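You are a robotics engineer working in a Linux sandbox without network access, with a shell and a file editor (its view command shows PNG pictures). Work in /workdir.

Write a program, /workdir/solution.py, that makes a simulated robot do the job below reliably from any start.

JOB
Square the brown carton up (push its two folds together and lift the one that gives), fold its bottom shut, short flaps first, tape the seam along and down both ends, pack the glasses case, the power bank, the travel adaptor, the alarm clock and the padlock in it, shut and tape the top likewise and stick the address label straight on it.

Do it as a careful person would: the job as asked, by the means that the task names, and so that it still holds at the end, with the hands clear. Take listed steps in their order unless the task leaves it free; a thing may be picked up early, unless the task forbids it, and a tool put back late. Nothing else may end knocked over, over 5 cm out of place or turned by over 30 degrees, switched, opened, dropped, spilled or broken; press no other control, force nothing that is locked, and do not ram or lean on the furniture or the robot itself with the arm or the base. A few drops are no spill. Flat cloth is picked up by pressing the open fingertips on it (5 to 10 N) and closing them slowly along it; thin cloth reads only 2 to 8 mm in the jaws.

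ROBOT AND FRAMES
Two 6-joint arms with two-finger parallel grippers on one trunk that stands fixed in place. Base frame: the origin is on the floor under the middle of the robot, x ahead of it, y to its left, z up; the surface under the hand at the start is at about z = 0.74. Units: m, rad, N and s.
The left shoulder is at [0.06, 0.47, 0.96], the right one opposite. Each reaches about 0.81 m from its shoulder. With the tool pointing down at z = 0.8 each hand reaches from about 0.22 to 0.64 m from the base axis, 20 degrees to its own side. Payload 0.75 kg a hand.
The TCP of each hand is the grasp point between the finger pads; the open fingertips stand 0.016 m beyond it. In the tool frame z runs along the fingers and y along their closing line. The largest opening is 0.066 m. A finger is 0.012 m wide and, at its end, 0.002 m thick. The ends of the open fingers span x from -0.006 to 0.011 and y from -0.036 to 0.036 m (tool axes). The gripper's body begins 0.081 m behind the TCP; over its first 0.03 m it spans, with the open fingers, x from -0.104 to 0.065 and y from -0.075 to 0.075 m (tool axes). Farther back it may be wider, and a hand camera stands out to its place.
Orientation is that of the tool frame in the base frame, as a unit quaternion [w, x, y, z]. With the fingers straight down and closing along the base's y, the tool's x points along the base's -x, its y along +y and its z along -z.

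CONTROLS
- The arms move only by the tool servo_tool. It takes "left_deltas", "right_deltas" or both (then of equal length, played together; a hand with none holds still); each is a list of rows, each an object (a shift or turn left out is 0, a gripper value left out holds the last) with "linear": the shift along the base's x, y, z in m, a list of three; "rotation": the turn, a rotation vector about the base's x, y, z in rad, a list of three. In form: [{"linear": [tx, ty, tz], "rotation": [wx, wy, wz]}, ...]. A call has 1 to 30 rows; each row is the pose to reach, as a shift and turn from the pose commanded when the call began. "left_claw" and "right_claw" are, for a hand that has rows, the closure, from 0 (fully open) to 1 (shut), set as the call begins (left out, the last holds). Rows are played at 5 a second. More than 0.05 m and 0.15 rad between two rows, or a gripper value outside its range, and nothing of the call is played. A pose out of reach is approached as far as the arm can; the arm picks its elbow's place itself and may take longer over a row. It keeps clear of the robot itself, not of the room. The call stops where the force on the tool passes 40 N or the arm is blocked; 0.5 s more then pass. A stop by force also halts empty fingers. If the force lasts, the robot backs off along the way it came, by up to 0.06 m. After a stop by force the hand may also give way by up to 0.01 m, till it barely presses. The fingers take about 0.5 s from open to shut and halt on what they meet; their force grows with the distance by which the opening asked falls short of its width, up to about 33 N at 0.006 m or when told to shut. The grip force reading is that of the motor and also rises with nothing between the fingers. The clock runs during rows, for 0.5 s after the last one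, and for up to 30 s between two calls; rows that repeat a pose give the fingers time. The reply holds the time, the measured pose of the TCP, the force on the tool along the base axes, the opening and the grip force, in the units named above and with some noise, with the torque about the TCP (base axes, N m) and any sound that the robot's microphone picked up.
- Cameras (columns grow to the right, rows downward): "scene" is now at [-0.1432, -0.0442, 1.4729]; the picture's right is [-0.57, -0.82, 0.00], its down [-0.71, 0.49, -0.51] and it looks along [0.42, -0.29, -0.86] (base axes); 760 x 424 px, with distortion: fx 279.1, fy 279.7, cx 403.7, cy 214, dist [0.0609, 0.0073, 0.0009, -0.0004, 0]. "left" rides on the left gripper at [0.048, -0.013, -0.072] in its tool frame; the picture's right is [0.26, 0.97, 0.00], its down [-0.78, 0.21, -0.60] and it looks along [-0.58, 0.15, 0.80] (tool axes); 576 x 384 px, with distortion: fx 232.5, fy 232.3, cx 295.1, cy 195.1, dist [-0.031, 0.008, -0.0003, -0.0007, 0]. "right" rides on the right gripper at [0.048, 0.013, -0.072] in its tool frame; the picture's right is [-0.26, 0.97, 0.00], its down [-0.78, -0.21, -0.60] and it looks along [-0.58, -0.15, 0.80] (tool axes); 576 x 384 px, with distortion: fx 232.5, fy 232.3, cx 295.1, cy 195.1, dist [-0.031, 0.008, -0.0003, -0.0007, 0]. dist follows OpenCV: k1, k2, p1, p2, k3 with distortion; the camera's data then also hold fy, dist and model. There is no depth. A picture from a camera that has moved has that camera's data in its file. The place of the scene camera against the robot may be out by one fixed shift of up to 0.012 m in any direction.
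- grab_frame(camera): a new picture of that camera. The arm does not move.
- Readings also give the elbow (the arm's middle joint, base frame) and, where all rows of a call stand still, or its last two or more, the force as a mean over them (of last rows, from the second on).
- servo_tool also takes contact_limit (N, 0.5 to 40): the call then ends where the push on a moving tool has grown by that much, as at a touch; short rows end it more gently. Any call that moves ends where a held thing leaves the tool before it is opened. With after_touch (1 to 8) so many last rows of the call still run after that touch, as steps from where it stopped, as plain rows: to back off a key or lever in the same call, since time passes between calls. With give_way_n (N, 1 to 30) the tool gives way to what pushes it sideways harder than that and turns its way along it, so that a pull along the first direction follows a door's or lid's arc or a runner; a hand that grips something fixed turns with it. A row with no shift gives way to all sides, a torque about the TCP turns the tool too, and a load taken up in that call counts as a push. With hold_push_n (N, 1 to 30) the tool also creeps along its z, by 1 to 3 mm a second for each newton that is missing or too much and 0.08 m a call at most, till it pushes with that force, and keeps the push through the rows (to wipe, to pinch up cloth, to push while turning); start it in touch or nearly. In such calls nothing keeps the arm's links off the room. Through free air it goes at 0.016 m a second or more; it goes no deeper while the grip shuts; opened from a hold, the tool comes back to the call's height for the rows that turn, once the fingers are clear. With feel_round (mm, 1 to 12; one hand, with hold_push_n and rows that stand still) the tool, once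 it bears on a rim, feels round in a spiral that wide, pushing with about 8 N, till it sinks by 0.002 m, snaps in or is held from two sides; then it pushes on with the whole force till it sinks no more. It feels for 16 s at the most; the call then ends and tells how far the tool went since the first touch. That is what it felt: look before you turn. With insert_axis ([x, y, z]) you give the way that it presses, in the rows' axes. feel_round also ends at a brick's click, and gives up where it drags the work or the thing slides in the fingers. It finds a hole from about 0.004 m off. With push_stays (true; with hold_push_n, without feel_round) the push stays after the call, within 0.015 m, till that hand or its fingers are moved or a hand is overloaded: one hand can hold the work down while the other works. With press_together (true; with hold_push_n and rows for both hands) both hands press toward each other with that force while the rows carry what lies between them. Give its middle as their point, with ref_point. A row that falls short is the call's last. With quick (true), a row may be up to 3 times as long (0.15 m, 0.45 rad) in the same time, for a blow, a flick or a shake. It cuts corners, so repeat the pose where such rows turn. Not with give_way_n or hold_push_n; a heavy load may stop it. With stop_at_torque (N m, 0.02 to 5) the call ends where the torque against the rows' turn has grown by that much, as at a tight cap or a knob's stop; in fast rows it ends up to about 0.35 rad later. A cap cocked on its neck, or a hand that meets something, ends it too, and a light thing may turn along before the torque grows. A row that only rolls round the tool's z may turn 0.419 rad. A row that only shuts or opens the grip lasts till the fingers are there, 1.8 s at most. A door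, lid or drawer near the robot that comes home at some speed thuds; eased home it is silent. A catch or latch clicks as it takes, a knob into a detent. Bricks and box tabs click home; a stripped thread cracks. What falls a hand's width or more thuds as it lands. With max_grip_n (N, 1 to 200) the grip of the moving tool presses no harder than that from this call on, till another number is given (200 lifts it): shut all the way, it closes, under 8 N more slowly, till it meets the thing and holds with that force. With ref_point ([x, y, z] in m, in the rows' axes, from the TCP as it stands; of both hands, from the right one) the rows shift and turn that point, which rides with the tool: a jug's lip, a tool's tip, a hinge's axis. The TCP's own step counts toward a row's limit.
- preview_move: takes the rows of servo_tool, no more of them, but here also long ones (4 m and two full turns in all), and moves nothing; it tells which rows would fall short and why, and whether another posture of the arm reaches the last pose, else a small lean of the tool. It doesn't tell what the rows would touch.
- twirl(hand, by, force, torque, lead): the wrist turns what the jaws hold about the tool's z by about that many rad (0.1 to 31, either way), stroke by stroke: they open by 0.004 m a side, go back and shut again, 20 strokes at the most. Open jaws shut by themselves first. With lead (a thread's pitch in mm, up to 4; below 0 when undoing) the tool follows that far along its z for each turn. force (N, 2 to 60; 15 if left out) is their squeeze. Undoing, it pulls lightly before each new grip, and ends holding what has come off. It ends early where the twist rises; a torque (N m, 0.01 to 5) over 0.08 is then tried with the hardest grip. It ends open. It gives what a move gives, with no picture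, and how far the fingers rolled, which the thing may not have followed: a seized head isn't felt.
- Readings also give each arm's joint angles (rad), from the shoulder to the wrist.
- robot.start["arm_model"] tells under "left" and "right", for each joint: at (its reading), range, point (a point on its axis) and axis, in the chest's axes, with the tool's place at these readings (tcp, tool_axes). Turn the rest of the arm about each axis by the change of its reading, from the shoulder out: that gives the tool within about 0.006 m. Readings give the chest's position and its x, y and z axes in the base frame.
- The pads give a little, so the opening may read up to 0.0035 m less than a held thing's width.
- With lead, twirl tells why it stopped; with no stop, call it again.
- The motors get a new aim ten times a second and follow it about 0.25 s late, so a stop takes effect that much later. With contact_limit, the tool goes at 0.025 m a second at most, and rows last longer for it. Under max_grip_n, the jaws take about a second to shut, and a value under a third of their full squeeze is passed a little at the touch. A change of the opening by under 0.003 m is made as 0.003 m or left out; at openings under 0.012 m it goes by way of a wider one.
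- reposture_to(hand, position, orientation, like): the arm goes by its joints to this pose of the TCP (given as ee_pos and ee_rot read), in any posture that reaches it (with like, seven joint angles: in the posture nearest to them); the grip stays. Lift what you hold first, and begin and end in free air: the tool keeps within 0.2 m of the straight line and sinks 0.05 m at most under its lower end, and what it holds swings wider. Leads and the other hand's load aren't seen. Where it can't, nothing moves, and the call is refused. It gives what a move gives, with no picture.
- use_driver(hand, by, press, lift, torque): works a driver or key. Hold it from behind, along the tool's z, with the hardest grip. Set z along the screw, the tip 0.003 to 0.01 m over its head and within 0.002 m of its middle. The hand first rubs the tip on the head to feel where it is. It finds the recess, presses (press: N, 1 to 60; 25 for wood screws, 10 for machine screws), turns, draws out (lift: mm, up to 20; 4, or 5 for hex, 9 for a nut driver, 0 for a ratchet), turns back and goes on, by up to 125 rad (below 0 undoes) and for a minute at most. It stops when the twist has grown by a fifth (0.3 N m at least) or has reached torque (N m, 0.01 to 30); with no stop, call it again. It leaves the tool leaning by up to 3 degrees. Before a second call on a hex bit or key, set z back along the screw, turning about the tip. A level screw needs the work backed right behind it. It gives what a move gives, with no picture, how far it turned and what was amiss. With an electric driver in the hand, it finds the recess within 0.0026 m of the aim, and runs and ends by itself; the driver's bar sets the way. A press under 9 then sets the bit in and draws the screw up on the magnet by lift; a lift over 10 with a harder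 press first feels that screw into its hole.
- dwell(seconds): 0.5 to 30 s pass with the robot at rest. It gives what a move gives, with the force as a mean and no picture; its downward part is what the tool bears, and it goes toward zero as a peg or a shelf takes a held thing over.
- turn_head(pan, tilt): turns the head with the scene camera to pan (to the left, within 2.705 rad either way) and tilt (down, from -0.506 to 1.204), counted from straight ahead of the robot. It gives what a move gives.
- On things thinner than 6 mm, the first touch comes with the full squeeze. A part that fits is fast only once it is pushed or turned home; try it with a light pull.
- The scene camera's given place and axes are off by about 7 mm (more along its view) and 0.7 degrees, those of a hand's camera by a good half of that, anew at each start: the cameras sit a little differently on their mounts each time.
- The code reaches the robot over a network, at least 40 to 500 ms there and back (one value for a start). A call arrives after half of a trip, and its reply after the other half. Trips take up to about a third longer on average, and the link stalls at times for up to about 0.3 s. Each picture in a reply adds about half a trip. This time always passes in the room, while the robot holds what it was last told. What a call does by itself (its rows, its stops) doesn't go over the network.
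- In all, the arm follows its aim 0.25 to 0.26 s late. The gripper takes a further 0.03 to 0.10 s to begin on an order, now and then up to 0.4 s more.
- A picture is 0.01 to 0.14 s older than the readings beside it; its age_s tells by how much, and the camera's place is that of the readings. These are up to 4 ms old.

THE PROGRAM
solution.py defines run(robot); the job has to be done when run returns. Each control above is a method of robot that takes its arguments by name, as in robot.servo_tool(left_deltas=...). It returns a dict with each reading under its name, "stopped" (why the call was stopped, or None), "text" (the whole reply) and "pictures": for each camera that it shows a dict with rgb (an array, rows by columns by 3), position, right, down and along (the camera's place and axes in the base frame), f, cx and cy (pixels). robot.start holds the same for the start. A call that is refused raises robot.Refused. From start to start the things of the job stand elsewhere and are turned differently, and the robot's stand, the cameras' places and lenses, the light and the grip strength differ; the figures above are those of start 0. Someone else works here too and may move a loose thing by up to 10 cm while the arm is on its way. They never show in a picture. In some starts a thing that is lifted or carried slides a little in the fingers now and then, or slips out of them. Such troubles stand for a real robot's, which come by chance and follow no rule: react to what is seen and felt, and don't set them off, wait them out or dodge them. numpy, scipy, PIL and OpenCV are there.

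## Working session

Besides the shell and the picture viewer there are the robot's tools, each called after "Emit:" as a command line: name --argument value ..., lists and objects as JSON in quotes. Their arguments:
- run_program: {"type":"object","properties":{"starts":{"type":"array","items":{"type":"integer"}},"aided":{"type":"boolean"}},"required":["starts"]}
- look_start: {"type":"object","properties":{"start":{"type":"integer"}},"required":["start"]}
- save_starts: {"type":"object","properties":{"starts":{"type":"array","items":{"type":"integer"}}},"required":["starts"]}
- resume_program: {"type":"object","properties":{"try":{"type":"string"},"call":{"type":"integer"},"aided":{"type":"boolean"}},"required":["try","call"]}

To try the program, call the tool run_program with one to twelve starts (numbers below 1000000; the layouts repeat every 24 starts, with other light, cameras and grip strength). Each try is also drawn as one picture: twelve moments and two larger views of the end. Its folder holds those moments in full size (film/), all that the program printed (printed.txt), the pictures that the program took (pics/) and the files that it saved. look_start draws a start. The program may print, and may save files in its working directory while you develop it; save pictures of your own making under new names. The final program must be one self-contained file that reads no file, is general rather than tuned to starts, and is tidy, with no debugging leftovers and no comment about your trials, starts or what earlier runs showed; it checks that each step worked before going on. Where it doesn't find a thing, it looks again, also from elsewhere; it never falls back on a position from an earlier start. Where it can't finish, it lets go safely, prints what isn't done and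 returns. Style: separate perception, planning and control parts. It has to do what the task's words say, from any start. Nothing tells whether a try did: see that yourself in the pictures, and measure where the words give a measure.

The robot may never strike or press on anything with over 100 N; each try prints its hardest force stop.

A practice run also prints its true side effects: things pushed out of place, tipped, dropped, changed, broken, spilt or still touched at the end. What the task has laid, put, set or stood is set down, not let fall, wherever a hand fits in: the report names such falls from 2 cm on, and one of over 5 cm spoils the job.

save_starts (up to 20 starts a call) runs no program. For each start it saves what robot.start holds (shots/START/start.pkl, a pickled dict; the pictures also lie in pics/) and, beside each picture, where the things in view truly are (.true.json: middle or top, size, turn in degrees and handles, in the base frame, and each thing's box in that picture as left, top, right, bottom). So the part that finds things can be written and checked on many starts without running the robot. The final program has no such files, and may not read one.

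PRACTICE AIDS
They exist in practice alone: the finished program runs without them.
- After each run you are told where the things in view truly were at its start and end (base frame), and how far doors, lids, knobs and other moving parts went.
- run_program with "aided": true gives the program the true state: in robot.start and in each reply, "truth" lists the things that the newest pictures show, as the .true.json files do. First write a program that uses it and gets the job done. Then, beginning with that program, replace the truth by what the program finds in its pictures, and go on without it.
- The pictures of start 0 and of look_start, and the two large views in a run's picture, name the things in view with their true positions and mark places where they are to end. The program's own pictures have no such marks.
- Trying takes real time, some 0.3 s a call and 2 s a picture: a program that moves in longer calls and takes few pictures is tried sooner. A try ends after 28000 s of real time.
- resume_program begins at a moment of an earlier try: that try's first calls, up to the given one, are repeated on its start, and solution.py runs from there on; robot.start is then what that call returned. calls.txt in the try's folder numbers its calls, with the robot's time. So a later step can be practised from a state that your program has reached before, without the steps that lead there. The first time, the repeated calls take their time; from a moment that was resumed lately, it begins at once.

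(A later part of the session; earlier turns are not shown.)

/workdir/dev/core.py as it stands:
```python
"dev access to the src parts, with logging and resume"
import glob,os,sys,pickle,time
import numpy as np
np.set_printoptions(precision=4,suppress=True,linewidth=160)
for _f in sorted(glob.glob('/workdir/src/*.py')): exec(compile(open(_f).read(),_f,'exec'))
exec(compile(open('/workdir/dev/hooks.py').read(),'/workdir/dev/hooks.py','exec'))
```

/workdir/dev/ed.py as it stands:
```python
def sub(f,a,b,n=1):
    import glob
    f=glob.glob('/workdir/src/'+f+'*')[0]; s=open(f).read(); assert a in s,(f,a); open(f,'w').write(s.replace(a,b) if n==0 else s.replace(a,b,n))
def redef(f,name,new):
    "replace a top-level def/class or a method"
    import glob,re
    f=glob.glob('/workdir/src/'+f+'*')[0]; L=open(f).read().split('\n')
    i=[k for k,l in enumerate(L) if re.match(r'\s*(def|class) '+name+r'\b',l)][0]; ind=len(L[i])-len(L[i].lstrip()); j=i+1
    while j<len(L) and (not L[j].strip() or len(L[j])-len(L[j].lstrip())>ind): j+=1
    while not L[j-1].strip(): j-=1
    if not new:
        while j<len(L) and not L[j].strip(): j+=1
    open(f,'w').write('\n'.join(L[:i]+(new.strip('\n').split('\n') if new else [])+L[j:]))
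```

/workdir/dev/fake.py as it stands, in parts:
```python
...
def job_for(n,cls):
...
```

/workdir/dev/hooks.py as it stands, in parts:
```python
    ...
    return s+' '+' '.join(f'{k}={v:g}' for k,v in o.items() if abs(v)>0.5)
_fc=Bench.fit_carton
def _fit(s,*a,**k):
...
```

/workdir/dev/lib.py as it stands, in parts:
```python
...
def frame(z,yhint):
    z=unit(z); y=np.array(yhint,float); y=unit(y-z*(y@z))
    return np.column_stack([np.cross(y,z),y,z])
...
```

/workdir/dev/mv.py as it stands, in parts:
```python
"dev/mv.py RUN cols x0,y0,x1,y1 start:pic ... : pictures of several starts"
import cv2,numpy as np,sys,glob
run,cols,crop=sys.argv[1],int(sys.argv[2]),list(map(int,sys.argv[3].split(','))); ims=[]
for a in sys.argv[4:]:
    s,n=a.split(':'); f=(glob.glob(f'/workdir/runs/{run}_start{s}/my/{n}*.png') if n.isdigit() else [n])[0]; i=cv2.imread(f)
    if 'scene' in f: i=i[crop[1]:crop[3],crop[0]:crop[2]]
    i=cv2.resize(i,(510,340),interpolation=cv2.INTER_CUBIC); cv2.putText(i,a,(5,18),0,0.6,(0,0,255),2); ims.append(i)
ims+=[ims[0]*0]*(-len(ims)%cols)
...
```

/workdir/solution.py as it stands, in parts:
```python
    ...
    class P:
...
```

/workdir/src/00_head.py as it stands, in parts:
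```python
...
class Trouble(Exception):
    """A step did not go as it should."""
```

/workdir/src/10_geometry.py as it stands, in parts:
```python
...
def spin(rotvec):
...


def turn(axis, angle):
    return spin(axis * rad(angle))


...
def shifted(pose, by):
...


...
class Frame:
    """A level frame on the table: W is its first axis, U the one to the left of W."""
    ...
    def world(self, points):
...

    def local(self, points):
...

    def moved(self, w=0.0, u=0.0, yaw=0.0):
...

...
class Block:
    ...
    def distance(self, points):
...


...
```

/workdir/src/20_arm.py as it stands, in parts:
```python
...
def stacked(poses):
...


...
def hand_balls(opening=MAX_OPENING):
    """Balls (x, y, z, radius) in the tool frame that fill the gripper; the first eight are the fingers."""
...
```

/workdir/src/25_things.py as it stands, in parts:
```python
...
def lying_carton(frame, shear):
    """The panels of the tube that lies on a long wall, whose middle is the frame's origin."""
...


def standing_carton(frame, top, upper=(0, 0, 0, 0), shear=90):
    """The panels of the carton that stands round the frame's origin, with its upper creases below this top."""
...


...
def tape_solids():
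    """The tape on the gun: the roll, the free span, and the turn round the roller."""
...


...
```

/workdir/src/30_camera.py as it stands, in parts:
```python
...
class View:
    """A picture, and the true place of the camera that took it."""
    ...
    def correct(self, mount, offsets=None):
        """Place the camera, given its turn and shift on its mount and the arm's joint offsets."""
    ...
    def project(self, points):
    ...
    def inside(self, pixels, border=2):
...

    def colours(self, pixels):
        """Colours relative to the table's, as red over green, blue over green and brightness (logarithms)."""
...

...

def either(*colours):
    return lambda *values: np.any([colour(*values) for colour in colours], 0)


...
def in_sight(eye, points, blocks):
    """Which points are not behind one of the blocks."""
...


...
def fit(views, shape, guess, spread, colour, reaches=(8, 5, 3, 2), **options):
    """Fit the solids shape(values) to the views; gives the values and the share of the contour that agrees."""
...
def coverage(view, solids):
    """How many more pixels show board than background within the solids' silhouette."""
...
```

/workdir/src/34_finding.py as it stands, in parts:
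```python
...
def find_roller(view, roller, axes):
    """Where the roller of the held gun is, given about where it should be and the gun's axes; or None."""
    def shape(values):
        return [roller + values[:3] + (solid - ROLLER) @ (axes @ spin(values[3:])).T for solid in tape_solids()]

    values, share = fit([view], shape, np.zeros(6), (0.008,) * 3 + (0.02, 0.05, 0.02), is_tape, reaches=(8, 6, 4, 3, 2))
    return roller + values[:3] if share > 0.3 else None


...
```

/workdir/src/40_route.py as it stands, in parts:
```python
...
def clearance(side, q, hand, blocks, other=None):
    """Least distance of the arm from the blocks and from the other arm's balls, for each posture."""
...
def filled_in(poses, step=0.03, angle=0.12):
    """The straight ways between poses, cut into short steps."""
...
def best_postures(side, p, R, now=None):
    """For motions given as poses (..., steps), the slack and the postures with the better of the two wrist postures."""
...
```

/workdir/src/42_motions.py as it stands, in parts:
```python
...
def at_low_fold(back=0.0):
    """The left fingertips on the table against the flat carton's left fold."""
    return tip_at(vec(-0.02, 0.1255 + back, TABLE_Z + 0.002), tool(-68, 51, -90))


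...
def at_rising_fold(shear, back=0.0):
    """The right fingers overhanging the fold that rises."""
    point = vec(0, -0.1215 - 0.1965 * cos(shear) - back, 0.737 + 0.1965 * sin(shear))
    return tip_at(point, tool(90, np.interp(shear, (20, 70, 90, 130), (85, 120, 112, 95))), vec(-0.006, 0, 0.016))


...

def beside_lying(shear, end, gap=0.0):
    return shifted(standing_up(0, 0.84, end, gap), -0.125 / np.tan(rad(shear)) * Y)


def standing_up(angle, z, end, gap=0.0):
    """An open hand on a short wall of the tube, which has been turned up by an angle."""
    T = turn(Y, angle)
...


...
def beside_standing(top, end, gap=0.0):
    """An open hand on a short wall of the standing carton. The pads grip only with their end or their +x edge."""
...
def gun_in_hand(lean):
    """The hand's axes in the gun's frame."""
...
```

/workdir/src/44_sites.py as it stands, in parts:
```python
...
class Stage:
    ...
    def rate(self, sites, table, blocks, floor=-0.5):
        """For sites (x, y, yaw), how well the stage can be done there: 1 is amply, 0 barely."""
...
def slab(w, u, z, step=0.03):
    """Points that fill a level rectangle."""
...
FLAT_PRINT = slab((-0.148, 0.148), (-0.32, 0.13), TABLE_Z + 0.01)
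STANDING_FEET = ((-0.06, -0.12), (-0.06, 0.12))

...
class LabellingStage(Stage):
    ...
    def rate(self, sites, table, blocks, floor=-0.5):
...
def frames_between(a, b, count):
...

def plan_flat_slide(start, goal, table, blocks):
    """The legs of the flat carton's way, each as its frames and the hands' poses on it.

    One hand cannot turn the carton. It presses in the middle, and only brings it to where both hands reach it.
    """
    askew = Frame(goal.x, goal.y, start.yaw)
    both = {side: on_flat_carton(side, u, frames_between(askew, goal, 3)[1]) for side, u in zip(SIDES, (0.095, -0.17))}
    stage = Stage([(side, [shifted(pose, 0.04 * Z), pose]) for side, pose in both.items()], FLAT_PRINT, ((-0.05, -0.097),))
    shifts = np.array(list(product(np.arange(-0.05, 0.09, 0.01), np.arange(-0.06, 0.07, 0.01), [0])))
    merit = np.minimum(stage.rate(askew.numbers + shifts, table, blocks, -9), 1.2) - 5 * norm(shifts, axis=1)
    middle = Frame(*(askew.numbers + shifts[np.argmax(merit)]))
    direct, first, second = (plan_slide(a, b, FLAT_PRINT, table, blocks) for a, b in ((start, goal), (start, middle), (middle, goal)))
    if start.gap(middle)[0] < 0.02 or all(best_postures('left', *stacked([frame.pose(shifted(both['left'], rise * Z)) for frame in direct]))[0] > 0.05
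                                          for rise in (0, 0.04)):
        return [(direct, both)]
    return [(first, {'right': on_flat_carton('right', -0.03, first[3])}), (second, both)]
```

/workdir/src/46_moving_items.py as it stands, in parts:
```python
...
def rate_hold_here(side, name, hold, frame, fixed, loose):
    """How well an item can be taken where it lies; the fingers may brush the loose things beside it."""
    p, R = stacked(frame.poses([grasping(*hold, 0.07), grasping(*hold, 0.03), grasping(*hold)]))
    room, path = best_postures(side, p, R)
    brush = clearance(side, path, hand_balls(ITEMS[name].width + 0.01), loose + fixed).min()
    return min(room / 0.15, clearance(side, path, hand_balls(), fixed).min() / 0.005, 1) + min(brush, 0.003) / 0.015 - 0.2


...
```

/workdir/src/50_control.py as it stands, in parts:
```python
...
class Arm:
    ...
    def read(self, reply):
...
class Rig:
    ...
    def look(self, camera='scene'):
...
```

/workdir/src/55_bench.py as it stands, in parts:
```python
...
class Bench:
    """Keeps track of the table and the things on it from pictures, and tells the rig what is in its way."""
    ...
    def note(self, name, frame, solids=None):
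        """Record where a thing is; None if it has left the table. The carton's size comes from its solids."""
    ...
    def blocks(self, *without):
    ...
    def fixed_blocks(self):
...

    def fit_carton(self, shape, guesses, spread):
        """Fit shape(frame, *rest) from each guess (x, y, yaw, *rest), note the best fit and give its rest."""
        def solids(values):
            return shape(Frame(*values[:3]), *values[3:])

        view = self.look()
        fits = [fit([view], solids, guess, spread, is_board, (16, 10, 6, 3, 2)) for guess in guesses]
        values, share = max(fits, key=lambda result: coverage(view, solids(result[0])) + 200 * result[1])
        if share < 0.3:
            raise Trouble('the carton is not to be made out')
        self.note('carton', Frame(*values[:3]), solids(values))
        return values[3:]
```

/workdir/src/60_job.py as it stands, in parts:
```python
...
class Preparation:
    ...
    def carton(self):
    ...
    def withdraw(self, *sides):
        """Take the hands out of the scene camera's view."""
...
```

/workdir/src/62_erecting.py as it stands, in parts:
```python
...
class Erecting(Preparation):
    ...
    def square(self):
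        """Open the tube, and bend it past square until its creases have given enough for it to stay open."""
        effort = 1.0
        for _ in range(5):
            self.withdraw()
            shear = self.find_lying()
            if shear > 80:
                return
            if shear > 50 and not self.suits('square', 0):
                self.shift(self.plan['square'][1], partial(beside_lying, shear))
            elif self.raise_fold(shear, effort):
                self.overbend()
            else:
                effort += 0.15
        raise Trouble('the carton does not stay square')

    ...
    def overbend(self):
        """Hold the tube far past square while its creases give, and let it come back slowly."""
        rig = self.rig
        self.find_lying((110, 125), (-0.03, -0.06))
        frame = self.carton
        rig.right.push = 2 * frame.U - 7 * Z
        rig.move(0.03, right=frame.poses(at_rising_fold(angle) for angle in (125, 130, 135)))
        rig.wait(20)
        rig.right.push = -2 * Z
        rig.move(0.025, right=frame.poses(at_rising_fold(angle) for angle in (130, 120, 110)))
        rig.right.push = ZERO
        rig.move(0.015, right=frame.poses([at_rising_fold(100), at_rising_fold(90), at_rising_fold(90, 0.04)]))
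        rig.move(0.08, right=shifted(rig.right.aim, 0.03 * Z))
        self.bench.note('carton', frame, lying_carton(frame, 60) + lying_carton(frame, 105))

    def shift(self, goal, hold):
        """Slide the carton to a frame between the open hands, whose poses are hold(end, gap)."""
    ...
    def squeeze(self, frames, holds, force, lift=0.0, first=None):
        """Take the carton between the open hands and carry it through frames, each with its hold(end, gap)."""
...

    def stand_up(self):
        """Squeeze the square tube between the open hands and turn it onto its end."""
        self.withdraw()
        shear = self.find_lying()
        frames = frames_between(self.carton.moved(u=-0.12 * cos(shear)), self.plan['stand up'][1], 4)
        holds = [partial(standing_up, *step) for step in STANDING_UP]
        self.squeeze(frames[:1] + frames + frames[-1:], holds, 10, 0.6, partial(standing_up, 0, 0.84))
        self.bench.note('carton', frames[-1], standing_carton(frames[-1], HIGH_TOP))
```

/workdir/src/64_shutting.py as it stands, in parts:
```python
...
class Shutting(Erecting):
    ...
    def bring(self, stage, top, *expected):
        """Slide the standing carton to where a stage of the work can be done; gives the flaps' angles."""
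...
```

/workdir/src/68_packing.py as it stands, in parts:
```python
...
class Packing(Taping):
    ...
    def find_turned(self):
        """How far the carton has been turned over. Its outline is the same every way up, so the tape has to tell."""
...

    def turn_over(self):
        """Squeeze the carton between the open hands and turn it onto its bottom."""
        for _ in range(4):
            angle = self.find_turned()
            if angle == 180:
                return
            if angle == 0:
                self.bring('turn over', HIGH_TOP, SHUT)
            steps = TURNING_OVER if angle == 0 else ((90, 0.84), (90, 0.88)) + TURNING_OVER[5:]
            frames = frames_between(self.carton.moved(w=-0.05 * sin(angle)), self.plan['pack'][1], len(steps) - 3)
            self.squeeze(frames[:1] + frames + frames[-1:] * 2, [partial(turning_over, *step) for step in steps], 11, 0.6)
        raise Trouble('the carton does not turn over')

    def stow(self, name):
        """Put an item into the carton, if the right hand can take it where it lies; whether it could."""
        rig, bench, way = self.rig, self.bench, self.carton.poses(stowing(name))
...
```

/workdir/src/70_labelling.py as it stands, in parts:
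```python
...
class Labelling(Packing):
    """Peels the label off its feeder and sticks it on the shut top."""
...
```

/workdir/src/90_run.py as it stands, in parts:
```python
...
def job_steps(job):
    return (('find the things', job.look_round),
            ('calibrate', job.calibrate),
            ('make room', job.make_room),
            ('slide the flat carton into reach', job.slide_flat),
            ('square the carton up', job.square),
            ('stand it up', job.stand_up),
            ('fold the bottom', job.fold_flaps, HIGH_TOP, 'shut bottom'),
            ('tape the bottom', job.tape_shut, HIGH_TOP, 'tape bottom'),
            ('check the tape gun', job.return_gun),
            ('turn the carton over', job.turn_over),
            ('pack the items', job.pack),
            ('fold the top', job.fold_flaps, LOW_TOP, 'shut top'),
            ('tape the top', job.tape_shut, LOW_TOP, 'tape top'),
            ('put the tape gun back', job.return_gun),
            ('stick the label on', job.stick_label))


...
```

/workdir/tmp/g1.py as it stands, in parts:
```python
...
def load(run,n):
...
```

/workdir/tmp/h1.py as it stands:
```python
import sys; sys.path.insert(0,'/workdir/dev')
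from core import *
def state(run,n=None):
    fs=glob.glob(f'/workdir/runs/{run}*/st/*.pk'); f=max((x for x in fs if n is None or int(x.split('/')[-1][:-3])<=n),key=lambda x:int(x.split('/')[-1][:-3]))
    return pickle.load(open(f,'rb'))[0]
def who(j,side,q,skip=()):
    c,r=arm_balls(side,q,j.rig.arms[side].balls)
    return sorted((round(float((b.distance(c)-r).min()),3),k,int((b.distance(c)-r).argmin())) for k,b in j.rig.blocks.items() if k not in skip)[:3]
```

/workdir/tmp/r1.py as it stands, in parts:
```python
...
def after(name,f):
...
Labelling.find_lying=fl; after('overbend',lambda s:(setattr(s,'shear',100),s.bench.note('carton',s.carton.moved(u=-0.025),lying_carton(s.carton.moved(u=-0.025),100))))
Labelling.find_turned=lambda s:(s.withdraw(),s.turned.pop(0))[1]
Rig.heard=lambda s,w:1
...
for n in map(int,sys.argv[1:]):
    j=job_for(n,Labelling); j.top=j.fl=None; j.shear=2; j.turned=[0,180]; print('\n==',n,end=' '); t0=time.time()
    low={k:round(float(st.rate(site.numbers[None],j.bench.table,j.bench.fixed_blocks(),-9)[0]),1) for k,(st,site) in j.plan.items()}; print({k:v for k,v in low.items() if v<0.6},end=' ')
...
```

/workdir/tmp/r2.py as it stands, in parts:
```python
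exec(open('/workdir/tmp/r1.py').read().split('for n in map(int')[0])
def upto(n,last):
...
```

```bash
cd /workdir; ls runs/113_start5/my | grep -E '^(2[78]|32|38|39)' | grep png | tr '\n' ' '; ls runs/113_start1/my | grep -E '^2[2-4]' | grep png| tr '\n' ' '; ls runs/113_start3/my | grep -E '^(39|40|41)' | grep png| tr '\n' ' '; python3 dev/mv.py 113 3 230,60,560,280 5:282 5:326 5:386 1:224 3:400 3:403 2>&1 | tail -1
```

```text
272_scene.png 273_scene.png 276_right.png 282_scene.png 320_right.png 326_scene.png 380_right.png 386_scene.png 225_scene.png 237_scene.png 249_scene.png 405_scene.png 417_scene.png IndexError: list index out of range
```

```bash
cd /workdir; python3 dev/mv.py 113 3 230,40,560,260 5:282 5:326 5:386 1:225 3:405 3:417 2>&1 | tail -1
```

```text
(no output)
```

View /workdir/tmp/v.png

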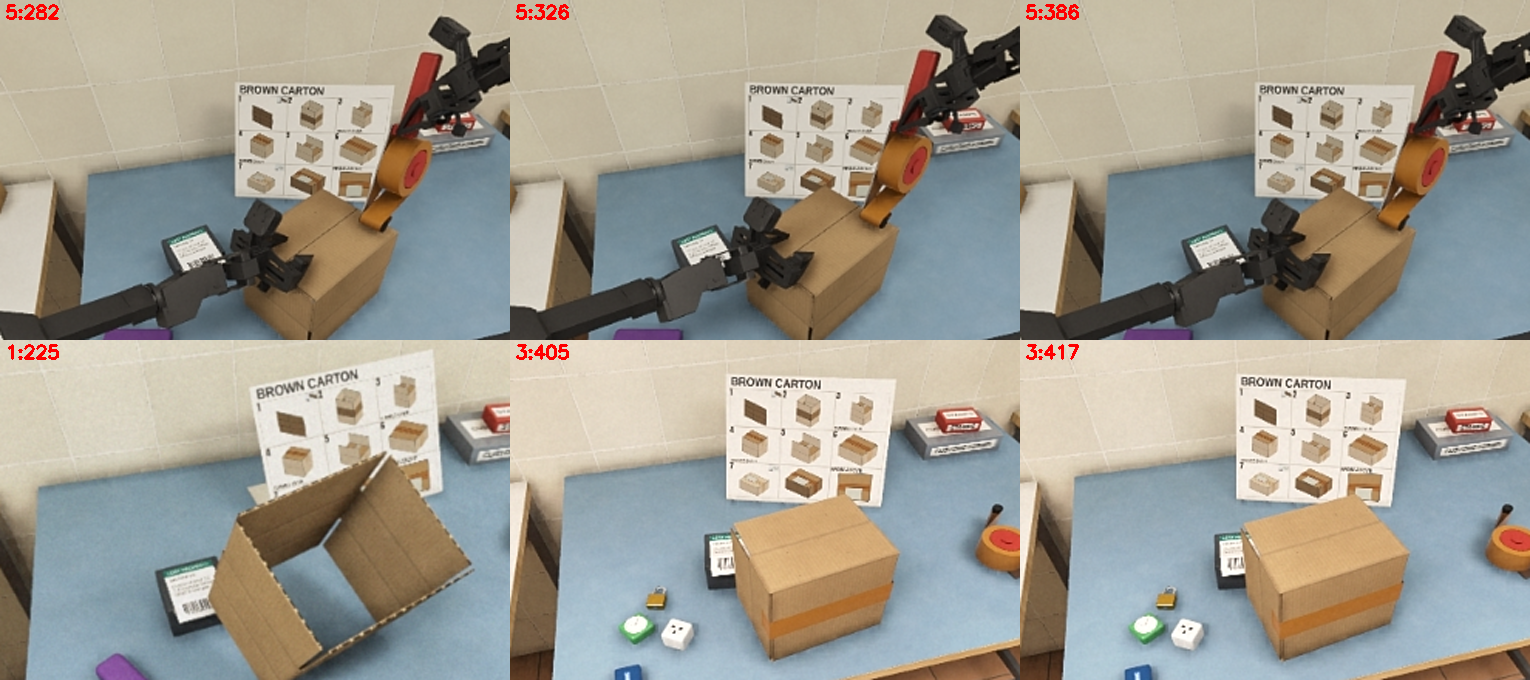

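```bash
cd /workdir; cat tmp/g1.py; cat > tmp/a3.py <<'E'
from h1 import *
from g1 import load
import re
for f in sorted(glob.glob('/workdir/runs/11[2-9]*/log.txt')+glob.glob('/workdir/runs/1[2-9]*/log.txt')):
    run=f.split('/')[-2]; L=open(f).read()
    for pk in sorted(glob.glob(f'/workdir/runs/{run}/my/*scene.pkl')):
        d=pickle.load(open(pk,'rb')); a=d['arms']['right']
        if not(a['taken'] and a['taken'][0]=='gun'): continue
        n=int(pk.split('/')[-1][:3]); j=state(run,n); v=View({**d['pic'],'rgb':cv2.imread(pk[:-3]+'png')[:,:,::-1]}).correct(d['scene_error']); v.table_colour=j.bench.tints['scene']
        arm=j.rig.right; p,R=arm.pose; felt=p+R@arm.push_point; axes=R@gun_in_hand(GUN_DROOP).T
        def shape(values): return [felt + values[:3] + (solid - ROLLER) @ (axes @ spin(values[3:])).T for solid in tape_solids()]
        o=[]
        for col in (is_tape,lambda r,b,l:(r>0.42)&(b<-0.65),lambda r,b,l:(r-b>1.15)&(r>0.4)&(b<-0.55)):
            values, share = fit([v], shape, np.zeros(6), (0.008,) * 3 + (0.02, 0.05, 0.02), col, reaches=(8, 6, 4, 3, 2)); o.append(f'{share:.2f} {(values[:3]*1000).round()}')
        pts=np.array([s.mean(0) for s in shape(values)[1:]]); c=np.array(v.colours(v.project(pts))).T.round(2)
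        top=j.rig.blocks['carton'].centre[2]+j.rig.blocks['carton'].half[2]
        print(run,n,*o,c[0],np.array(v.colours(v.project(j.carton.at(-0.06,-0.04,top)[None]))).T.round(2)[0])
E
cd tmp; python3 a3.py
```

```text
import sys; sys.path.insert(0,'/workdir/dev')
from core import *
def load(run,n):
    f=glob.glob(f'/workdir/runs/{run}*/my/{n}*.pkl')[0]; d=pickle.load(open(f,'rb')); arms={}
    for k,e in d['arms'].items(): a=Arm(k); a.__dict__.update(e); arms[k]=a
    pic=dict(d['pic'],rgb=cv2.imread(f[:-3]+'png')[:,:,::-1]); c=f[:-4].split('_')[-1]
    v=View(pic).correct(d['scene_error']) if c=='scene' else View(pic,arms[c]).correct(arms[c].mount,arms[c].offsets)
    return v,arms,{t['name']:t for t in d['truth'] or []}
def gun_frame(pose,lean=GUN_DROOP):
    G=pose[1]@gun_in_hand(lean).T; return pose[0]-G@GUN_GRIP,G
if __name__=='__main__':
    v,arms,T=load(sys.argv[1],sys.argv[2]); t=T['red tape gun']; o,G=gun_frame(arms['right'].pose)
    print('centre err in gun frame',(vec(*t['centre'])-o)@G,'handle',(vec(*t['handles'][0])-o)@G,'should be',[-0.0939,-0.0179,0],t['foot_top_z'],'roller model',o+G@ROLLER)
112_start14 281 0.45 [-6. -7. -2.] 0.63 [-5. -7. -4.] 0.66 [-5. -7. -4.] [ 0.7 -1.1 -0.9] [ 0.36 -0.45 -0.02]
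112_start14 735 0.57 [-4. -3. -1.] 0.51 [-4. -3. -1.] 0.58 [-4. -2. -1.] [ 0.72 -1.14 -1.04] [ 0.37 -0.45 -0.04]
112_start16 309 0.42 [1. 1. 0.] 0.57 [ 1.  2. -0.] 0.60 [ 2.  1. -1.] [ 0.68 -1.11 -0.87] [ 0.31 -0.42 -0.04]
112_start16 725 0.46 [ 3.  6. -1.] 0.50 [ 2.  8. -2.] 0.46 [ 3.  8. -2.] [ 0.68 -1.14 -1.  ] [ 0.32 -0.42 -0.05]
113_start3 289 0.56 [6. 4. 4.] 0.61 [6. 3. 4.] 0.61 [6. 3. 4.] [ 0.67 -1.13 -0.9 ] [ 0.32 -0.43 -0.  ]
113_start5 282 0.25 [-1. -5.  2.] 0.40 [-0. -4.  2.] 0.45 [-1. -4.  1.] [ 0.75 -1.14 -1.18] [ 0.38 -0.45 -0.06]
113_start5 326 0.26 [-4. -6.  1.] 0.53 [-4. -6. -0.] 0.47 [-2. -5.  1.] [ 0.71 -1.04 -0.98] [ 0.37 -0.45 -0.05]
113_start5 386 0.34 [-1. -5.  2.] 0.39 [-1. -5.  1.] 0.43 [-2. -6.  0.] [ 0.71 -1.1  -1.02] [ 0.38 -0.44 -0.05]
113_start6 311 0.54 [ 0.  0. -1.] 0.61 [-0.  0. -0.] 0.67 [ 0. -0. -0.] [ 0.71 -1.12 -0.91] [ 0.37 -0.48 -0.06]
```

```bash
cd /workdir; for r in 112_start14 112_start16 112_start3 113_start1 113_start3 113_start4 113_start5 113_start6; do echo "== $r"; awk '/^STEP 4/{p=1} /^STEP 6/{p=0} p&&/^FIT/' runs/$r/log.txt | cut -c1-48 | head -6 | tr '\n' ' '; awk '/^STEP 6/{p=1} p&&/^FIT/{print;exit}' runs/$r/log.txt | cut -c1-40; done; awk '/^STEP 4/{p=1} /^STEP 5/{p=0} p' runs/113_start4/log.txt | cut -c1-130 | tail -38
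```

```text
== 112_start14
FIT 139 (0.4893, -0.1096, 1.6) [1.4] | T [0.486, FIT 148 (0.4905, -0.1142, 3.7) [24.2] | T [0.487 FIT 156 (0.4979, -0.1709, 5.0) [120.2] | T [0.49 FIT 165 (0.5001, -0.1616, 4.7) [102.3] | T [0.49 FIT 168 (0.4999, -0.1619, 4.7) [102.4] | T [0.49 FIT 184 (0.4396, -0.2113, 15.4) [88.4 -0
== 112_start16
FIT 167 (0.4647, -0.1625, 5.6) [2.] | T   FIT 176 (0.4623, -0.1655, 6.1) [25.5] | T [0.463 FIT 184 (0.4695, -0.2293, 7.6) [120.7] | T [0.47 FIT 193 (0.4676, -0.2334, 6.0) [102.2] | T [0.46 FIT 196 (0.4676, -0.2336, 5.9) [102.3] | T [0.46 FIT 212 (0.4401, -0.2270, 13.4) [91.3 -1
== 112_start3
== 113_start1
FIT 159 (0.3633, -0.2872, 8.1) [1.8] | T [0.369, FIT 168 (0.3528, -0.2948, 13.7) [1.8] | T [0.358 FIT 180 (0.3502, -0.2875, 13.6) [1.9] | T [0.356 FIT 189 (0.3473, -0.2909, 13.8) [24.9] | T [0.35 FIT 197 (0.3678, -0.3384, 15.8) [117.3] | T [0.3 FIT 206 (0.3683, -0.3353, 15.9) [102.4] | T [0.3 == 113_start3
FIT 147 (0.3906, -0.2398, 2.4) [2.1] | T [0.388, FIT 156 (0.3912, -0.2414, 2.2) [24.2] | T [0.387 FIT 164 (0.3958, -0.2890, 6.5) [115.5] | T [0.39 FIT 173 (0.3979, -0.2868, 5.5) [102.1] | T [0.39 FIT 176 (0.3979, -0.2870, 5.6) [102.1] | T [0.39 FIT 192 (0.4296, -0.2105, 13.9) [89.8 -1
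== 113_start4
FIT 126 (0.3826, -0.2260, 18.1) [2.5] | T   FIT 135 (0.3884, -0.2268, 21.8) [25.2] | T [0.38 FIT 143 (0.4243, -0.2829, 25.3) [121.4] | T [0.4 FIT 152 (0.4477, -0.2763, 31.7) [95.9] | T [0.44 FIT 155 (0.4478, -0.2764, 31.7) [96.] | T [0.445 FIT 169 (0.4478, -0.2763, 31.7) [95.9] | T [0.44 == 113_start5
FIT 136 (0.3715, -0.2620, 7.9) [1.7] | T [0.371, FIT 145 (0.3712, -0.2643, 7.8) [25.] | T [0.37,  FIT 153 (0.3768, -0.3329, 8.8) [121.9] | T [0.37 FIT 166 (0.3714, -0.3382, 9.0) [95.3] | T [0.371 FIT 169 (0.3713, -0.3381, 9.0) [95.3] | T [0.371 FIT 185 (0.4123, -0.2569, 17.3) [90.9 -0
== 113_start6
FIT 168 (0.4220, -0.1747, 2.4) [2.] | T [0.424,  FIT 177 (0.4208, -0.1745, 2.9) [24.9] | T [0.423 FIT 185 (0.4237, -0.2323, 5.1) [118.1] | T [0.42 FIT 194 (0.4261, -0.2265, 4.5) [102.6] | T [0.42 FIT 197 (0.4262, -0.2267, 4.5) [102.6] | T [0.42 FIT 213 (0.3896, -0.2568, 17.9) [90.1 -0
FIT 126 (0.3826, -0.2260, 18.1) [2.5] | T  
[127 t=316] r p=[ 0.489 -0.553  0.801] e=[-1  1  0] re=[0 0 0] f=[-10   2   3] op=0.0
[128 t=322] l p=[ 0.312 -0.086  0.797] e=[-3 -2  3] re=[0 0 0] f=[-4 11  5] op=0.0
[129 t=324] l p=[ 0.313 -0.084  0.758] e=[-2  0  3] re=[0 0 0] f=[-4 13 13] op=0.0
[129 t=324] r p=[ 0.491 -0.554  0.762] e=[1 0 1] re=[0 0 0] f=[ 1 -1  4] op=0.0
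[130 t=325] l p=[ 0.32  -0.103  0.758] e=[-1  0  4] re=[0 0 0] f=[-8 20 16] op=0.0
[130 t=325] r p=[ 0.485 -0.536  0.761] e=[ 1 -1  0] re=[0 0 0] f=[12 -3 -6] op=0.0
[131 t=328] l p=[ 0.32  -0.107  0.758] e=[-1 -4  4] re=[ 0  0 -1] f=[-8 29  9] op=0.0
[131 t=328] r p=[ 0.484 -0.538  0.763] e=[ 0 -3  2] re=[ 0  0 -1] f=[ 15 -18  -6] op=0.0
[132 t=329] l p=[ 0.32  -0.107  0.758] e=[-1 -4  4] re=[-1  0 -1] f=[-9 31 10] op=0.0
[132 t=329] r p=[ 0.48  -0.538  0.781] e=[-3 -5  1] re=[ 0  1 -1] f=[ 10 -18  -4] op=0.0
[133 t=330] l p=[ 0.32  -0.108  0.758] e=[-1 -5  4] re=[-1  0 -1] f=[-4 16  7] op=0.0
[133 t=330] r p=[ 0.479 -0.535  0.801] e=[-3 -6  1] re=[ 0  1 -1] f=[ 11 -14  -4] op=0.0
[134 t=331] l p=[ 0.319 -0.108  0.758] e=[-1 -5  4] re=[-1  0  0] f=[-3  6  7] op=0.0
[134 t=331] r p=[ 0.478 -0.522  0.837] e=[ 0 -5  1] re=[ 0  0 -1] f=[ 12 -11  -2] op=0.0
FIT 135 (0.3884, -0.2268, 21.8) [25.2] | T [0.387, -0.229, 0.742] yaw 22.0 tilt 0 left=24.8 back=155.2
[136 t=334] l p=[ 0.319 -0.108  0.758] e=[-2 -5  4] re=[-1  0 -1] f=[-1  4  7] op=0.0
[136 t=334] r p=[ 0.466 -0.482  0.895] e=[ 1 -6  2] re=[ 0  0 -1] f=[12 -5  2] op=0.0
[137 t=336] l p=[ 0.319 -0.108  0.758] e=[-2 -5  4] re=[-1  0 -1] f=[-1  4  6] op=0.0
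[137 t=336] r p=[ 0.452 -0.44   0.928] e=[ 2 -6  4] re=[ 0 -1 -1] f=[ 7 -5  5] op=0.0
[138 t=338] l p=[ 0.319 -0.108  0.758] e=[-2 -5  4] re=[-1  0 -1] f=[0 3 5] op=0.0
[138 t=338] r p=[ 0.436 -0.39   0.948] e=[ 1 -2  4] re=[ 0 -1  0] f=[-4 -8  7] op=0.0
[139 t=339] l p=[ 0.319 -0.108  0.758] e=[-2 -5  4] re=[-1  0 -1] f=[-3  7  6] op=0.0
[139 t=339] r p=[ 0.421 -0.345  0.954] e=[0 0 4] re=[0 0 0] f=[-6 -8 -2] op=0.0
[140 t=340] l p=[ 0.319 -0.108  0.758] e=[-2 -5  4] re=[-1  0 -1] f=[-3 10  5] op=0.0
[140 t=340] r p=[ 0.414 -0.325  0.947] e=[-2  5  3] re=[0 0 0] f=[5 0 4] op=0.0
[141 t=341] l p=[ 0.319 -0.108  0.758] e=[-2 -5  4] re=[-1  0 -1] f=[0 0 5] op=0.0
[141 t=341] r p=[ 0.411 -0.316  0.928] e=[-3  7 -2] re=[0 0 1] f=[2 2 9] op=0.0
[142 t=344] l p=[ 0.296 -0.029  0.774] e=[ 0 -2  0] re=[1 0 0] f=[  3 -10  -9] op=0.0
FIT 143 (0.4243, -0.2829, 25.3) [121.4] | T [0.423, -0.287, 0.742] yaw 25.0 tilt 0 left=121.7 back=58.3
[144 t=348] r p=[ 0.427 -0.277  0.899] e=[ 12 -14  16] re=[ 0 -2 -2] f=[-2 -9 35] op=0.0
[146 t=373] r p=[ 0.448 -0.33   0.939] e=[-1  4  0] re=[0 0 0] f=[ 3  2 -2] op=0.0
[147 t=380] r p=[ 0.485 -0.412  0.951] e=[-8 16  0] re=[0 0 0] f=[-10  -2  -1] op=0.0
[148 t=382] r p=[ 0.493 -0.428  0.951] e=[0 0 0] re=[0 0 0] f=[-10  -2  -1] op=0.0
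[149 t=382] r p=[ 0.494 -0.428  0.979] e=[ 1  0 -2] re=[0 0 0] f=[ 0  0 -6] op=0.0
[150 t=388] l p=[0.177 0.617 1.091] e=[1 1 1] re=[0 0 0] f=[3 3 4] op=0.0659
[151 t=394] r p=[ 0.177 -0.617  1.091] e=[ 1 -1  1] re=[0 0 0] f=[ 4 -3  4] op=0.0656
FIT 152 (0.4477, -0.2763, 31.7) [95.9] | T [0.445, -0.279, 0.742] yaw 32.0 tilt 0 
```

```bash
cd /workdir; cat > tmp/e1.py <<'E'
import sys; sys.path.insert(0,'/workdir/dev')
from ed import *
sub('30','''def either(*colours):''','''def is_tape_or_its_rim(r, b, light):
    return (r > 0.4) & (b < -0.55) & (r - b > 1.15)


def either(*colours):''')
sub('34','''    values, share = fit([view], shape, np.zeros(6), (0.008,) * 3 + (0.02, 0.05, 0.02), is_tape, reaches=(8, 6, 4, 3, 2))
    return roller + values[:3] if share > 0.3 else None''','''    values, share = fit([view], shape, np.zeros(6), (0.008,) * 3 + (0.02, 0.05, 0.02), is_tape_or_its_rim, (8, 6, 4, 3, 2))
    return roller + values[:3] if share > 0.25 else None''')
open('/workdir/src/30_camera.py','a').write('''

def slid_onto_board(view, shape, guess):
    """A guess (x, y, yaw, ...) for the solids shape(values), slid and turned for as long as they cover more board."""
    values = vec(*guess)
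    steps = np.eye(3, len(guess)) * [[0.015], [0.015], [6]]
    for _ in range(20):
        values = max(values + np.r_[0 * steps[:1], steps, -steps], key=lambda trial: coverage(view, shape(trial)))
    return values
''')
redef('55','fit_carton','''
    def fit_carton(self, shape, guesses, spread):
        """Fit shape(frame, *rest) from each guess (x, y, yaw, *rest), note the best fit and give its rest."""
        def solids(values):
            return shape(Frame(*values[:3]), *values[3:])

        def best_of(starts):
            fits = [fit([view], solids, start, spread, is_board, (16, 10, 6, 3, 2)) for start in starts]
            return max(fits, key=lambda result: coverage(view, solids(result[0])) + 200 * result[1])

        view = self.look()
        values, share = best_of(guesses)
        if share < 0.5:
            likeliest = sorted(guesses, key=lambda guess: -coverage(view, solids(guess)))[:4]
            values, share = best_of([values] + [slid_onto_board(view, solids, guess) for guess in likeliest])
        if share < 0.25:
            raise Trouble('the carton is not to be made out')
        self.note('carton', Frame(*values[:3]), solids(values))
        return values[3:]
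''')
sub('62','(125, 130, 135)','(125, 129, 133)')
sub('42','vec(-0.02, 0.1255 + back','vec(-0.015, 0.1255 + back')
sub('42','point = vec(0, -0.1215 - 0.1965','point = vec(-0.015, -0.1215 - 0.1965')
redef('42','beside_lying','''
def beside_lying(shear, end, gap=0.0):
    """An open hand on a short wall of the lying tube; the right one comes from above unless its wall overhangs."""
    pose = beside_standing(0.885, end, gap) if shear > 85 else standing_up(0, 0.84, end, gap)
    return shifted(pose, -0.125 / np.tan(rad(shear)) * Y)
''')
sub('44','''def plan_flat_slide(''','''def plan_turn(start, goal, steps, hold, body, blocks):
    """How to turn the carton through steps (angle, height) on its way between two frames, clear of the blocks.

    body(angle) gives its points about the hands' axis. Gives a rating, the frames and the steps.
    """
    angles, heights = np.transpose(steps)
    progress = (angles - angles[0]) / (angles[-1] - angles[0])
    bulge = np.minimum(1.5 * np.sin(np.pi * progress), 1)
    straight = start.numbers + np.outer(progress, frames_between(start, goal, 2)[1].numbers - start.numbers)

    def way(back, aside, lift):
        frames = [Frame(*numbers).moved(-back * part, -aside * part) for numbers, part in zip(straight, bulge)]
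        lifted = np.c_[angles, heights + lift * bulge]
        marks = np.c_[[frame.numbers for frame in frames], lifted]
        marks = np.linspace(marks[:-1], marks[1:], 3, axis=1).reshape(-1, 5)[1:-1]
        points = np.array([Frame(*mark[:3]).world(body(mark[3]) + mark[4] * Z) for mark in marks])
        ratings = [1, min(block.distance(points).min() for block in blocks) / 0.02]
        for side, end in END_OF.items():
            poses = [frame.pose(hold(*step, end)) for frame, step in zip(frames, lifted)]
            room, path = best_postures(side, *stacked(filled_in(poses, 0.04, 0.16)))
            ratings += [room / 0.15 + 0.3, clearance(side, path, hand_balls(), blocks).min() / 0.015 + 0.3]
        return min(ratings) + 0.2 * np.minimum(ratings, 1).mean() - 2 * norm((back, aside, lift)), frames, lifted

    return max((way(*bend) for bend in product((0, 0.02, 0.04, 0.06), (0, 0.03, -0.03), (0, 0.02, 0.04))),
               key=lambda result: result[0])


def plan_flat_slide(''')
sub('44','''STANDING_FEET =''','''TUBE_HULL = np.r_[tuple(slab((-0.148, 0.148), (-0.129, 0.129), z) for z in (-0.102, 0, 0.102))]
HALF_SHUT_HULL = np.r_[tuple(slab((-0.102, 0.102), (-0.129, 0.129), z) for z in (-0.157, -0.06, 0.04))]
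STANDING_FEET =''')
sub('44','''    body(angle) gives its points about the hands' axis. Gives a rating, the frames and the steps.''','''    body(angle) gives its points about the hands' axis. Gives a rating, the frames and the steps.''')
redef('62','stand_up','''
    def find_tube(self):
        """Look at the open tube; gives its shear, and whether it stands on its end."""
        def shape(frame, shear, stands):
            return standing_carton(frame, HIGH_TOP, shear=shear) if stands > 0.5 else lying_carton(frame, shear)

        self.withdraw()
        guesses = [(*self.carton.numbers, *rest) for rest in ((90, 1), (100, 0), (75, 0))]
        shear, stands = self.bench.fit_carton(shape, guesses, (0.02, 0.02, 6, 12, 1e-3))
        return shear, stands > 0.5

    def turn(self, start, goal, steps, hold, body, force, first=None):
        """Turn the carton between the open hands on its way to a frame; whether the arms had a way to."""
        rating, frames, steps = plan_turn(start, goal, steps, hold, body, self.bench.fixed_blocks())
        if rating > -0.2:
            self.squeeze(frames, [partial(hold, *step) for step in steps], force, 0.6, first)
        return rating > -0.2

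    def stand_up(self):
        """Squeeze the square tube between the open hands and turn it onto its end."""
        for _ in range(5):
            shear, stands = self.find_tube()
            if stands:
                return
            if shear < 75:
                self.square()
            elif not self.turn(self.carton.moved(u=-0.12 * cos(shear)), self.plan['stand up'][1], STANDING_UP, standing_up,
                               lambda angle: TUBE_HULL @ turn(Y, -angle), 10, partial(standing_up, 0, 0.84)):
                self.shift(self.plan['square'][1].moved(u=-0.04), partial(beside_lying, shear))
        raise Trouble('the carton does not stand up')
''')
redef('68','turn_over','''
    def turn_over(self):
        """Squeeze the carton between the open hands and turn it onto its bottom."""
        for _ in range(5):
            angle = self.find_turned()
            if angle == 180:
                return
            if angle == 0:
                self.bring('turn over', HIGH_TOP, SHUT)
            steps = TURNING_OVER if angle == 0 else ((90, 0.84), (90, 0.88)) + TURNING_OVER[5:]
            if not self.turn(self.carton.moved(w=-0.05 * sin(angle)), self.plan['pack'][1], steps, turning_over,
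                             lambda angle: HALF_SHUT_HULL @ turn(Y, angle), 11):
                self.shift(self.plan['turn over'][1], partial(beside_standing, HIGH_TOP))
        raise Trouble('the carton does not turn over')
''')
sub('62','self.turn(','self.tumble(',0); sub('62','def turn(','def tumble('); sub('68','self.turn(','self.tumble(')
E
python3 tmp/e1.py; cat > tmp/a4.py <<'E'
import sys; sys.path.insert(0,'/workdir/dev')
from fake import *
for n in map(int,sys.argv[1:]):
    j=job_for(n,Labelling); P={k:v[1] for k,v in j.plan.items()}; B=j.bench.fixed_blocks(); o=[]
    t=time.time()
    for a,b,steps,hold,body in ((P['square'].moved(u=-0.035,yaw=2),P['stand up'],STANDING_UP,standing_up,lambda a:TUBE_HULL@turn(Y,-a)),(P['turn over'],P['pack'],TURNING_OVER,turning_over,lambda a:HALF_SHUT_HULL@turn(Y,a))):
        r,fr,st=plan_turn(a,b,steps,hold,body,B); k=2
        s=a.numbers+(b.numbers-a.numbers)*steps[k][0]/steps[-1][0]; d=Frame(*s).local(fr[k].origin)
        o.append(f"{r:.2f} {d[:2].round(2)} {st[k][1]-steps[k][1]:.2f} {a.numbers.round(2)}>{b.numbers.round(2)}")
    print(n,*o,f'{time.time()-t:.1f}s',flush=True)
E
cd tmp; (python3 a4.py 0 1 2 3 4 5 6 7 8 9 10 11 > o1.txt &  python3 a4.py 12 13 14 15 16 17 18 19 20 21 22 23 > o2.txt; wait); cat o1.txt o2.txt | sed 's/  */ /g'
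```

```text
0 1.20 [0. 0.] 0.00 [ 0.41 -0.27 16. ]>[ 0.41 -0.25 18. ] 1.20 [0. 0.] 0.00 [ 0.41 -0.25 14. ]>[ 0.4 -0.28 10. ] 0.8s
1 0.08 [0. 0.] 0.04 [ 0.35 -0.3 4. ]>[ 0.38 -0.24 22. ] 1.14 [-0.02 0. ] 0.02 [ 0.38 -0.28 10. ]>[ 0.38 -0.28 10. ] 0.7s
2 1.20 [0. 0.] 0.00 [ 0.45 -0.24 16. ]>[ 0.44 -0.22 14. ] 1.20 [0. 0.] 0.00 [ 0.42 -0.25 14. ]>[ 0.42 -0.28 14. ] 0.7s
3 1.16 [-0.02 0. ] 0.00 [ 0.39 -0.27 4. ]>[ 0.42 -0.22 14. ] 1.11 [-0.02 0. ] 0.04 [ 0.42 -0.25 14. ]>[ 0.42 -0.28 14. ] 0.7s
4 1.02 [ 0. -0.03] 0.00 [ 0.39 -0.27 12. ]>[ 0.38 -0.24 18. ] 1.20 [0. 0.] 0.00 [ 0.41 -0.25 14. ]>[ 0.42 -0.28 14. ] 0.8s
5 1.12 [-0. -0.03] 0.00 [ 0.39 -0.3 16. ]>[ 0.41 -0.25 18. ] 1.20 [0. 0.] 0.00 [ 0.42 -0.27 14. ]>[ 0.42 -0.28 14. ] 0.8s
6 1.20 [0. 0.] 0.00 [ 0.42 -0.21 4. ]>[ 0.4 -0.25 18. ] 1.20 [0. 0.] 0.00 [ 0.42 -0.25 14. ]>[ 0.42 -0.28 14. ] 0.8s
7 1.20 [0. 0.] 0.00 [ 0.45 -0.24 16. ]>[ 0.44 -0.22 14. ] 1.20 [0. 0.] 0.00 [ 0.42 -0.25 14. ]>[ 0.42 -0.28 14. ] 0.5s
8 1.20 [0. 0.] 0.00 [ 0.41 -0.23 4. ]>[ 0.41 -0.25 18. ] 1.20 [0. 0.] 0.00 [ 0.42 -0.25 14. ]>[ 0.42 -0.28 14. ] 0.7s
9 1.20 [0. 0.] 0.00 [ 0.45 -0.24 16. ]>[ 0.44 -0.22 14. ] 1.20 [0. 0.] 0.00 [ 0.42 -0.25 14. ]>[ 0.42 -0.28 14. ] 0.8s
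10 1.20 [0. 0.] 0.00 [ 0.45 -0.24 16. ]>[ 0.44 -0.22 14. ] 1.20 [0. 0.] 0.00 [ 0.42 -0.25 14. ]>[ 0.42 -0.28 14. ] 0.8s
11 1.20 [0. 0.] 0.00 [ 0.49 -0.14 8. ]>[ 0.48 -0.15 10. ] 1.20 [0. 0.] 0.00 [ 0.47 -0.21 14. ]>[ 0.46 -0.21 6. ] 0.7s
12 1.16 [-0.02 -0. ] 0.00 [ 0.42 -0.27 12. ]>[ 0.44 -0.22 14. ] 1.16 [0. 0.] 0.02 [ 0.42 -0.25 14. ]>[ 0.42 -0.28 14. ] 0.8s
13 1.20 [0. 0.] 0.00 [ 0.4 -0.29 16. ]>[ 0.41 -0.25 18. ] 1.20 [0. 0.] 0.00 [ 0.42 -0.25 14. ]>[ 0.42 -0.28 14. ] 0.7s
14 1.20 [0. 0.] 0.00 [ 0.49 -0.15 8. ]>[ 0.44 -0.22 14. ] 1.20 [0. 0.] 0.00 [ 0.42 -0.24 14. ]>[ 0.41 -0.25 6. ] 0.8s
15 1.20 [0. 0.] 0.00 [ 0.4 -0.27 12. ]>[ 0.41 -0.25 18. ] 1.20 [0. 0.] 0.00 [ 0.42 -0.25 14. ]>[ 0.42 -0.28 14. ] 0.8s
16 1.20 [0. 0.] 0.00 [ 0.45 -0.2 8. ]>[ 0.44 -0.22 14. ] 1.20 [0. 0.] 0.00 [ 0.42 -0.25 14. ]>[ 0.42 -0.27 10. ] 0.8s
17 1.20 [0. 0.] 0.00 [ 0.41 -0.23 4. ]>[ 0.44 -0.22 14. ] 1.20 [0. 0.] 0.00 [ 0.42 -0.25 14. ]>[ 0.42 -0.28 14. ] 0.8s
18 1.20 [0. 0.] 0.00 [ 0.44 -0.24 20. ]>[ 0.44 -0.22 14. ] 1.20 [0. 0.] 0.00 [ 0.42 -0.27 14. ]>[ 0.42 -0.28 14. ] 0.7s
19 1.20 [0. 0.] 0.00 [ 0.41 -0.24 4. ]>[ 0.41 -0.25 18. ] 1.20 [0. 0.] 0.00 [ 0.42 -0.25 14. ]>[ 0.42 -0.28 14. ] 0.8s
20 1.20 [0. 0.] 0.00 [ 0.45 -0.2 8. ]>[ 0.43 -0.22 14. ] 1.20 [0. 0.] 0.00 [ 0.42 -0.25 14. ]>[ 0.42 -0.28 14. ] 0.5s
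21 1.20 [0. 0.] 0.00 [ 0.41 -0.27 16. ]>[ 0.41 -0.25 18. ] 1.20 [0. 0.] 0.00 [ 0.42 -0.25 14. ]>[ 0.42 -0.28 14. ] 0.7s
22 1.20 [0. 0.] 0.00 [ 0.4 -0.27 12. ]>[ 0.41 -0.25 18. ] 1.20 [0. 0.] 0.00 [ 0.42 -0.25 14. ]>[ 0.42 -0.28 14. ] 0.8s
23 1.20 [0. 0.] 0.00 [ 0.41 -0.27 16. ]>[ 0.41 -0.25 18. ] 1.16 [0. 0.] 0.02 [ 0.42 -0.25 14. ]>[ 0.42 -0.28 14. ] 0.8s
```

```bash
cd /workdir; cat > tmp/a5.py <<'E'
import sys; sys.path.insert(0,'/workdir/dev')
from fake import *
j=job_for(1,Labelling); P={k:v[1] for k,v in j.plan.items()}; B=j.bench.fixed_blocks()
print(j.bench.places['label'],j.bench.table,P)
print({k:round(float(st.rate(site.numbers[None],j.bench.table,B,-9)[0]),1) for k,(st,site) in j.plan.items()})
r,fr,st=plan_turn(P['square'].moved(u=-0.035,yaw=2),P['stand up'],STANDING_UP,standing_up,lambda a:TUBE_HULL@turn(Y,-a),B)
for f,s in zip(fr,st):
    pts=f.world(TUBE_HULL@turn(Y,-s[0])+s[1]*Z); print(f,s,[round(b.distance(pts).min(),3) for b in B],end=' ')
    for side,end in END_OF.items():
        room,path=best_postures(side,*stacked([f.pose(standing_up(*s,end))])); print(side,round(float(room),2),clearance(side,path,hand_balls(),B).round(3),end=' ')
    print()
print(j.rig.blocks.keys())
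E
cd tmp; python3 a5.py | sed 's/np.float64//g'
```

```text
(0.5440, -0.0490, 6.0) [ 0.2     1.025  -1.0974  0.2526  0.    ] {'tape bottom': (0.4200, -0.2550, 30.0), 'shut bottom': (0.4000, -0.2550, 30.0), 'stand up': (0.3800, -0.2400, 22.0), 'square': (0.3500, -0.2700, 2.0), 'turn over': (0.3800, -0.2850, 10.0), 'pack': (0.3800, -0.2850, 10.0), 'tape top': (0.3700, -0.2100, 42.0), 'shut top': (0.3800, -0.2250, 18.0), 'label': (0.4000, -0.2250, 26.0)}
{'tape bottom': 1.2, 'shut bottom': 1.9, 'stand up': 1.4, 'square': 0.8, 'turn over': 1.6, 'pack': 1.6, 'tape top': 1.4, 'shut top': 1.6, 'label': 1.0}
(0.3512, -0.3050, 4.0) [0.   0.86] [(0.015), (0.601), (0.091), (0.305), (0.383), (0.051), (0.213)] left 0.26 [0.054] right 0.29 [0.061] 
(0.3592, -0.2869, 9.0) [25.     0.945] [(0.066), (0.597), (0.079), (0.336), (0.408), (0.064), (0.173)] left 0.49 [0.057] right 0.27 [0.072] 
(0.3672, -0.2689, 14.0) [50.     0.965] [(0.103), (0.59), (0.102), (0.355), (0.426), (0.067), (0.156)] left 0.57 [0.061] right 0.24 [0.072] 
(0.3752, -0.2508, 19.0) [75.     0.942] [(0.078), (0.579), (0.167), (0.366), (0.433), (0.016), (0.172)] left 0.55 [0.06] right 0.24 [0.069] 
(0.3800, -0.2400, 22.0) [90.     0.897] [(0.057), (0.571), (0.203), (0.369), (0.434), (0.043), (0.195)] left 0.45 [0.057] right 0.25 [0.07] 
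(0.3800, -0.2400, 22.0) [90.     0.883] [(0.057), (0.571), (0.203), (0.369), (0.434), (0.043), (0.195)] left 0.42 [0.057] right 0.26 [0.07] 
dict_keys(['table', 'glasses case', 'power bank', 'travel adaptor', 'alarm clock', 'padlock', 'gun', 'gun handle', 'feeder', 'carton', 'card'])
```

```bash
cd /workdir; cat > tmp/e1.py <<'E'
import sys; sys.path.insert(0,'/workdir/dev')
from ed import *
sub('44','room / 0.15 + 0.3, clear','room / 0.15, clear')
sub('62','rating > -0.2','rating > -0.5',0)
sub('62','''        rating, frames, steps = plan_turn(start, goal, steps, hold, body, self.bench.fixed_blocks())
        if rating > -0.5:
            self.squeeze(frames, [partial(hold, *step) for step in steps], force, 0.6, first)
        return rating > -0.5''','''        rating, frames, steps = plan_turn(start, goal, steps, hold, body, self.bench.fixed_blocks())
        if rating < -0.5:
            return False
        self.squeeze(frames, [partial(hold, *step) for step in steps], force, 0.6, first)
        return True''')
E
python3 tmp/e1.py; cat >> dev/fake.py <<'E'
_d=pickle.load(open(glob.glob('/workdir/runs/113_start6/my/*scene.pkl')[0],'rb'))
def in_view(s,*blocks):
    points = SPOTS * (1, 1, 0) + (TABLE_Z + 0.015) * Z + 0.025 * np.array([X, -X, Y, -Y])[:, None]
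    v=View(dict(_d['pic'],rgb=np.zeros((424,760,3))))
    return (in_sight(v.position, points, [s.rig.blocks['feeder'], s.rig.blocks['carton'], *blocks])&v.inside(v.project(points))).all(0)
Bench.in_view=in_view
E
python3 - <<'E'
s=open('/workdir/tmp/r1.py').read()
s=s.replace("Labelling.find_turned=","""def ft(s):
    s.withdraw()
    if s.stands: s.bench.note('carton',s.carton,standing_carton(s.carton,HIGH_TOP))
    return 100,s.stands
Labelling.find_tube=ft; after('tumble',lambda s:setattr(s,'stands',True))
Labelling.find_turned=""").replace("j.shear=2;","j.shear=2; j.stands=False;")
open('/workdir/tmp/r1.py','w').write(s)
E
cd tmp; (python3 r1.py 0 1 2 3 4 5 6 7 8 9 10 11 > o1.txt 2>&1 &  python3 r1.py 12 13 14 15 16 17 18 19 20 21 22 23 > o2.txt 2>&1; wait); cat o1.txt o2.txt | sed -E 's/[a-z]{4}:[lr][^ ]*>\([^)]*\) /m/g' | cut -c1-330
```

```text
Still running in the background as job /tmp/bash_jobs.1000/16cc30b61a48 (pid 17937).
```

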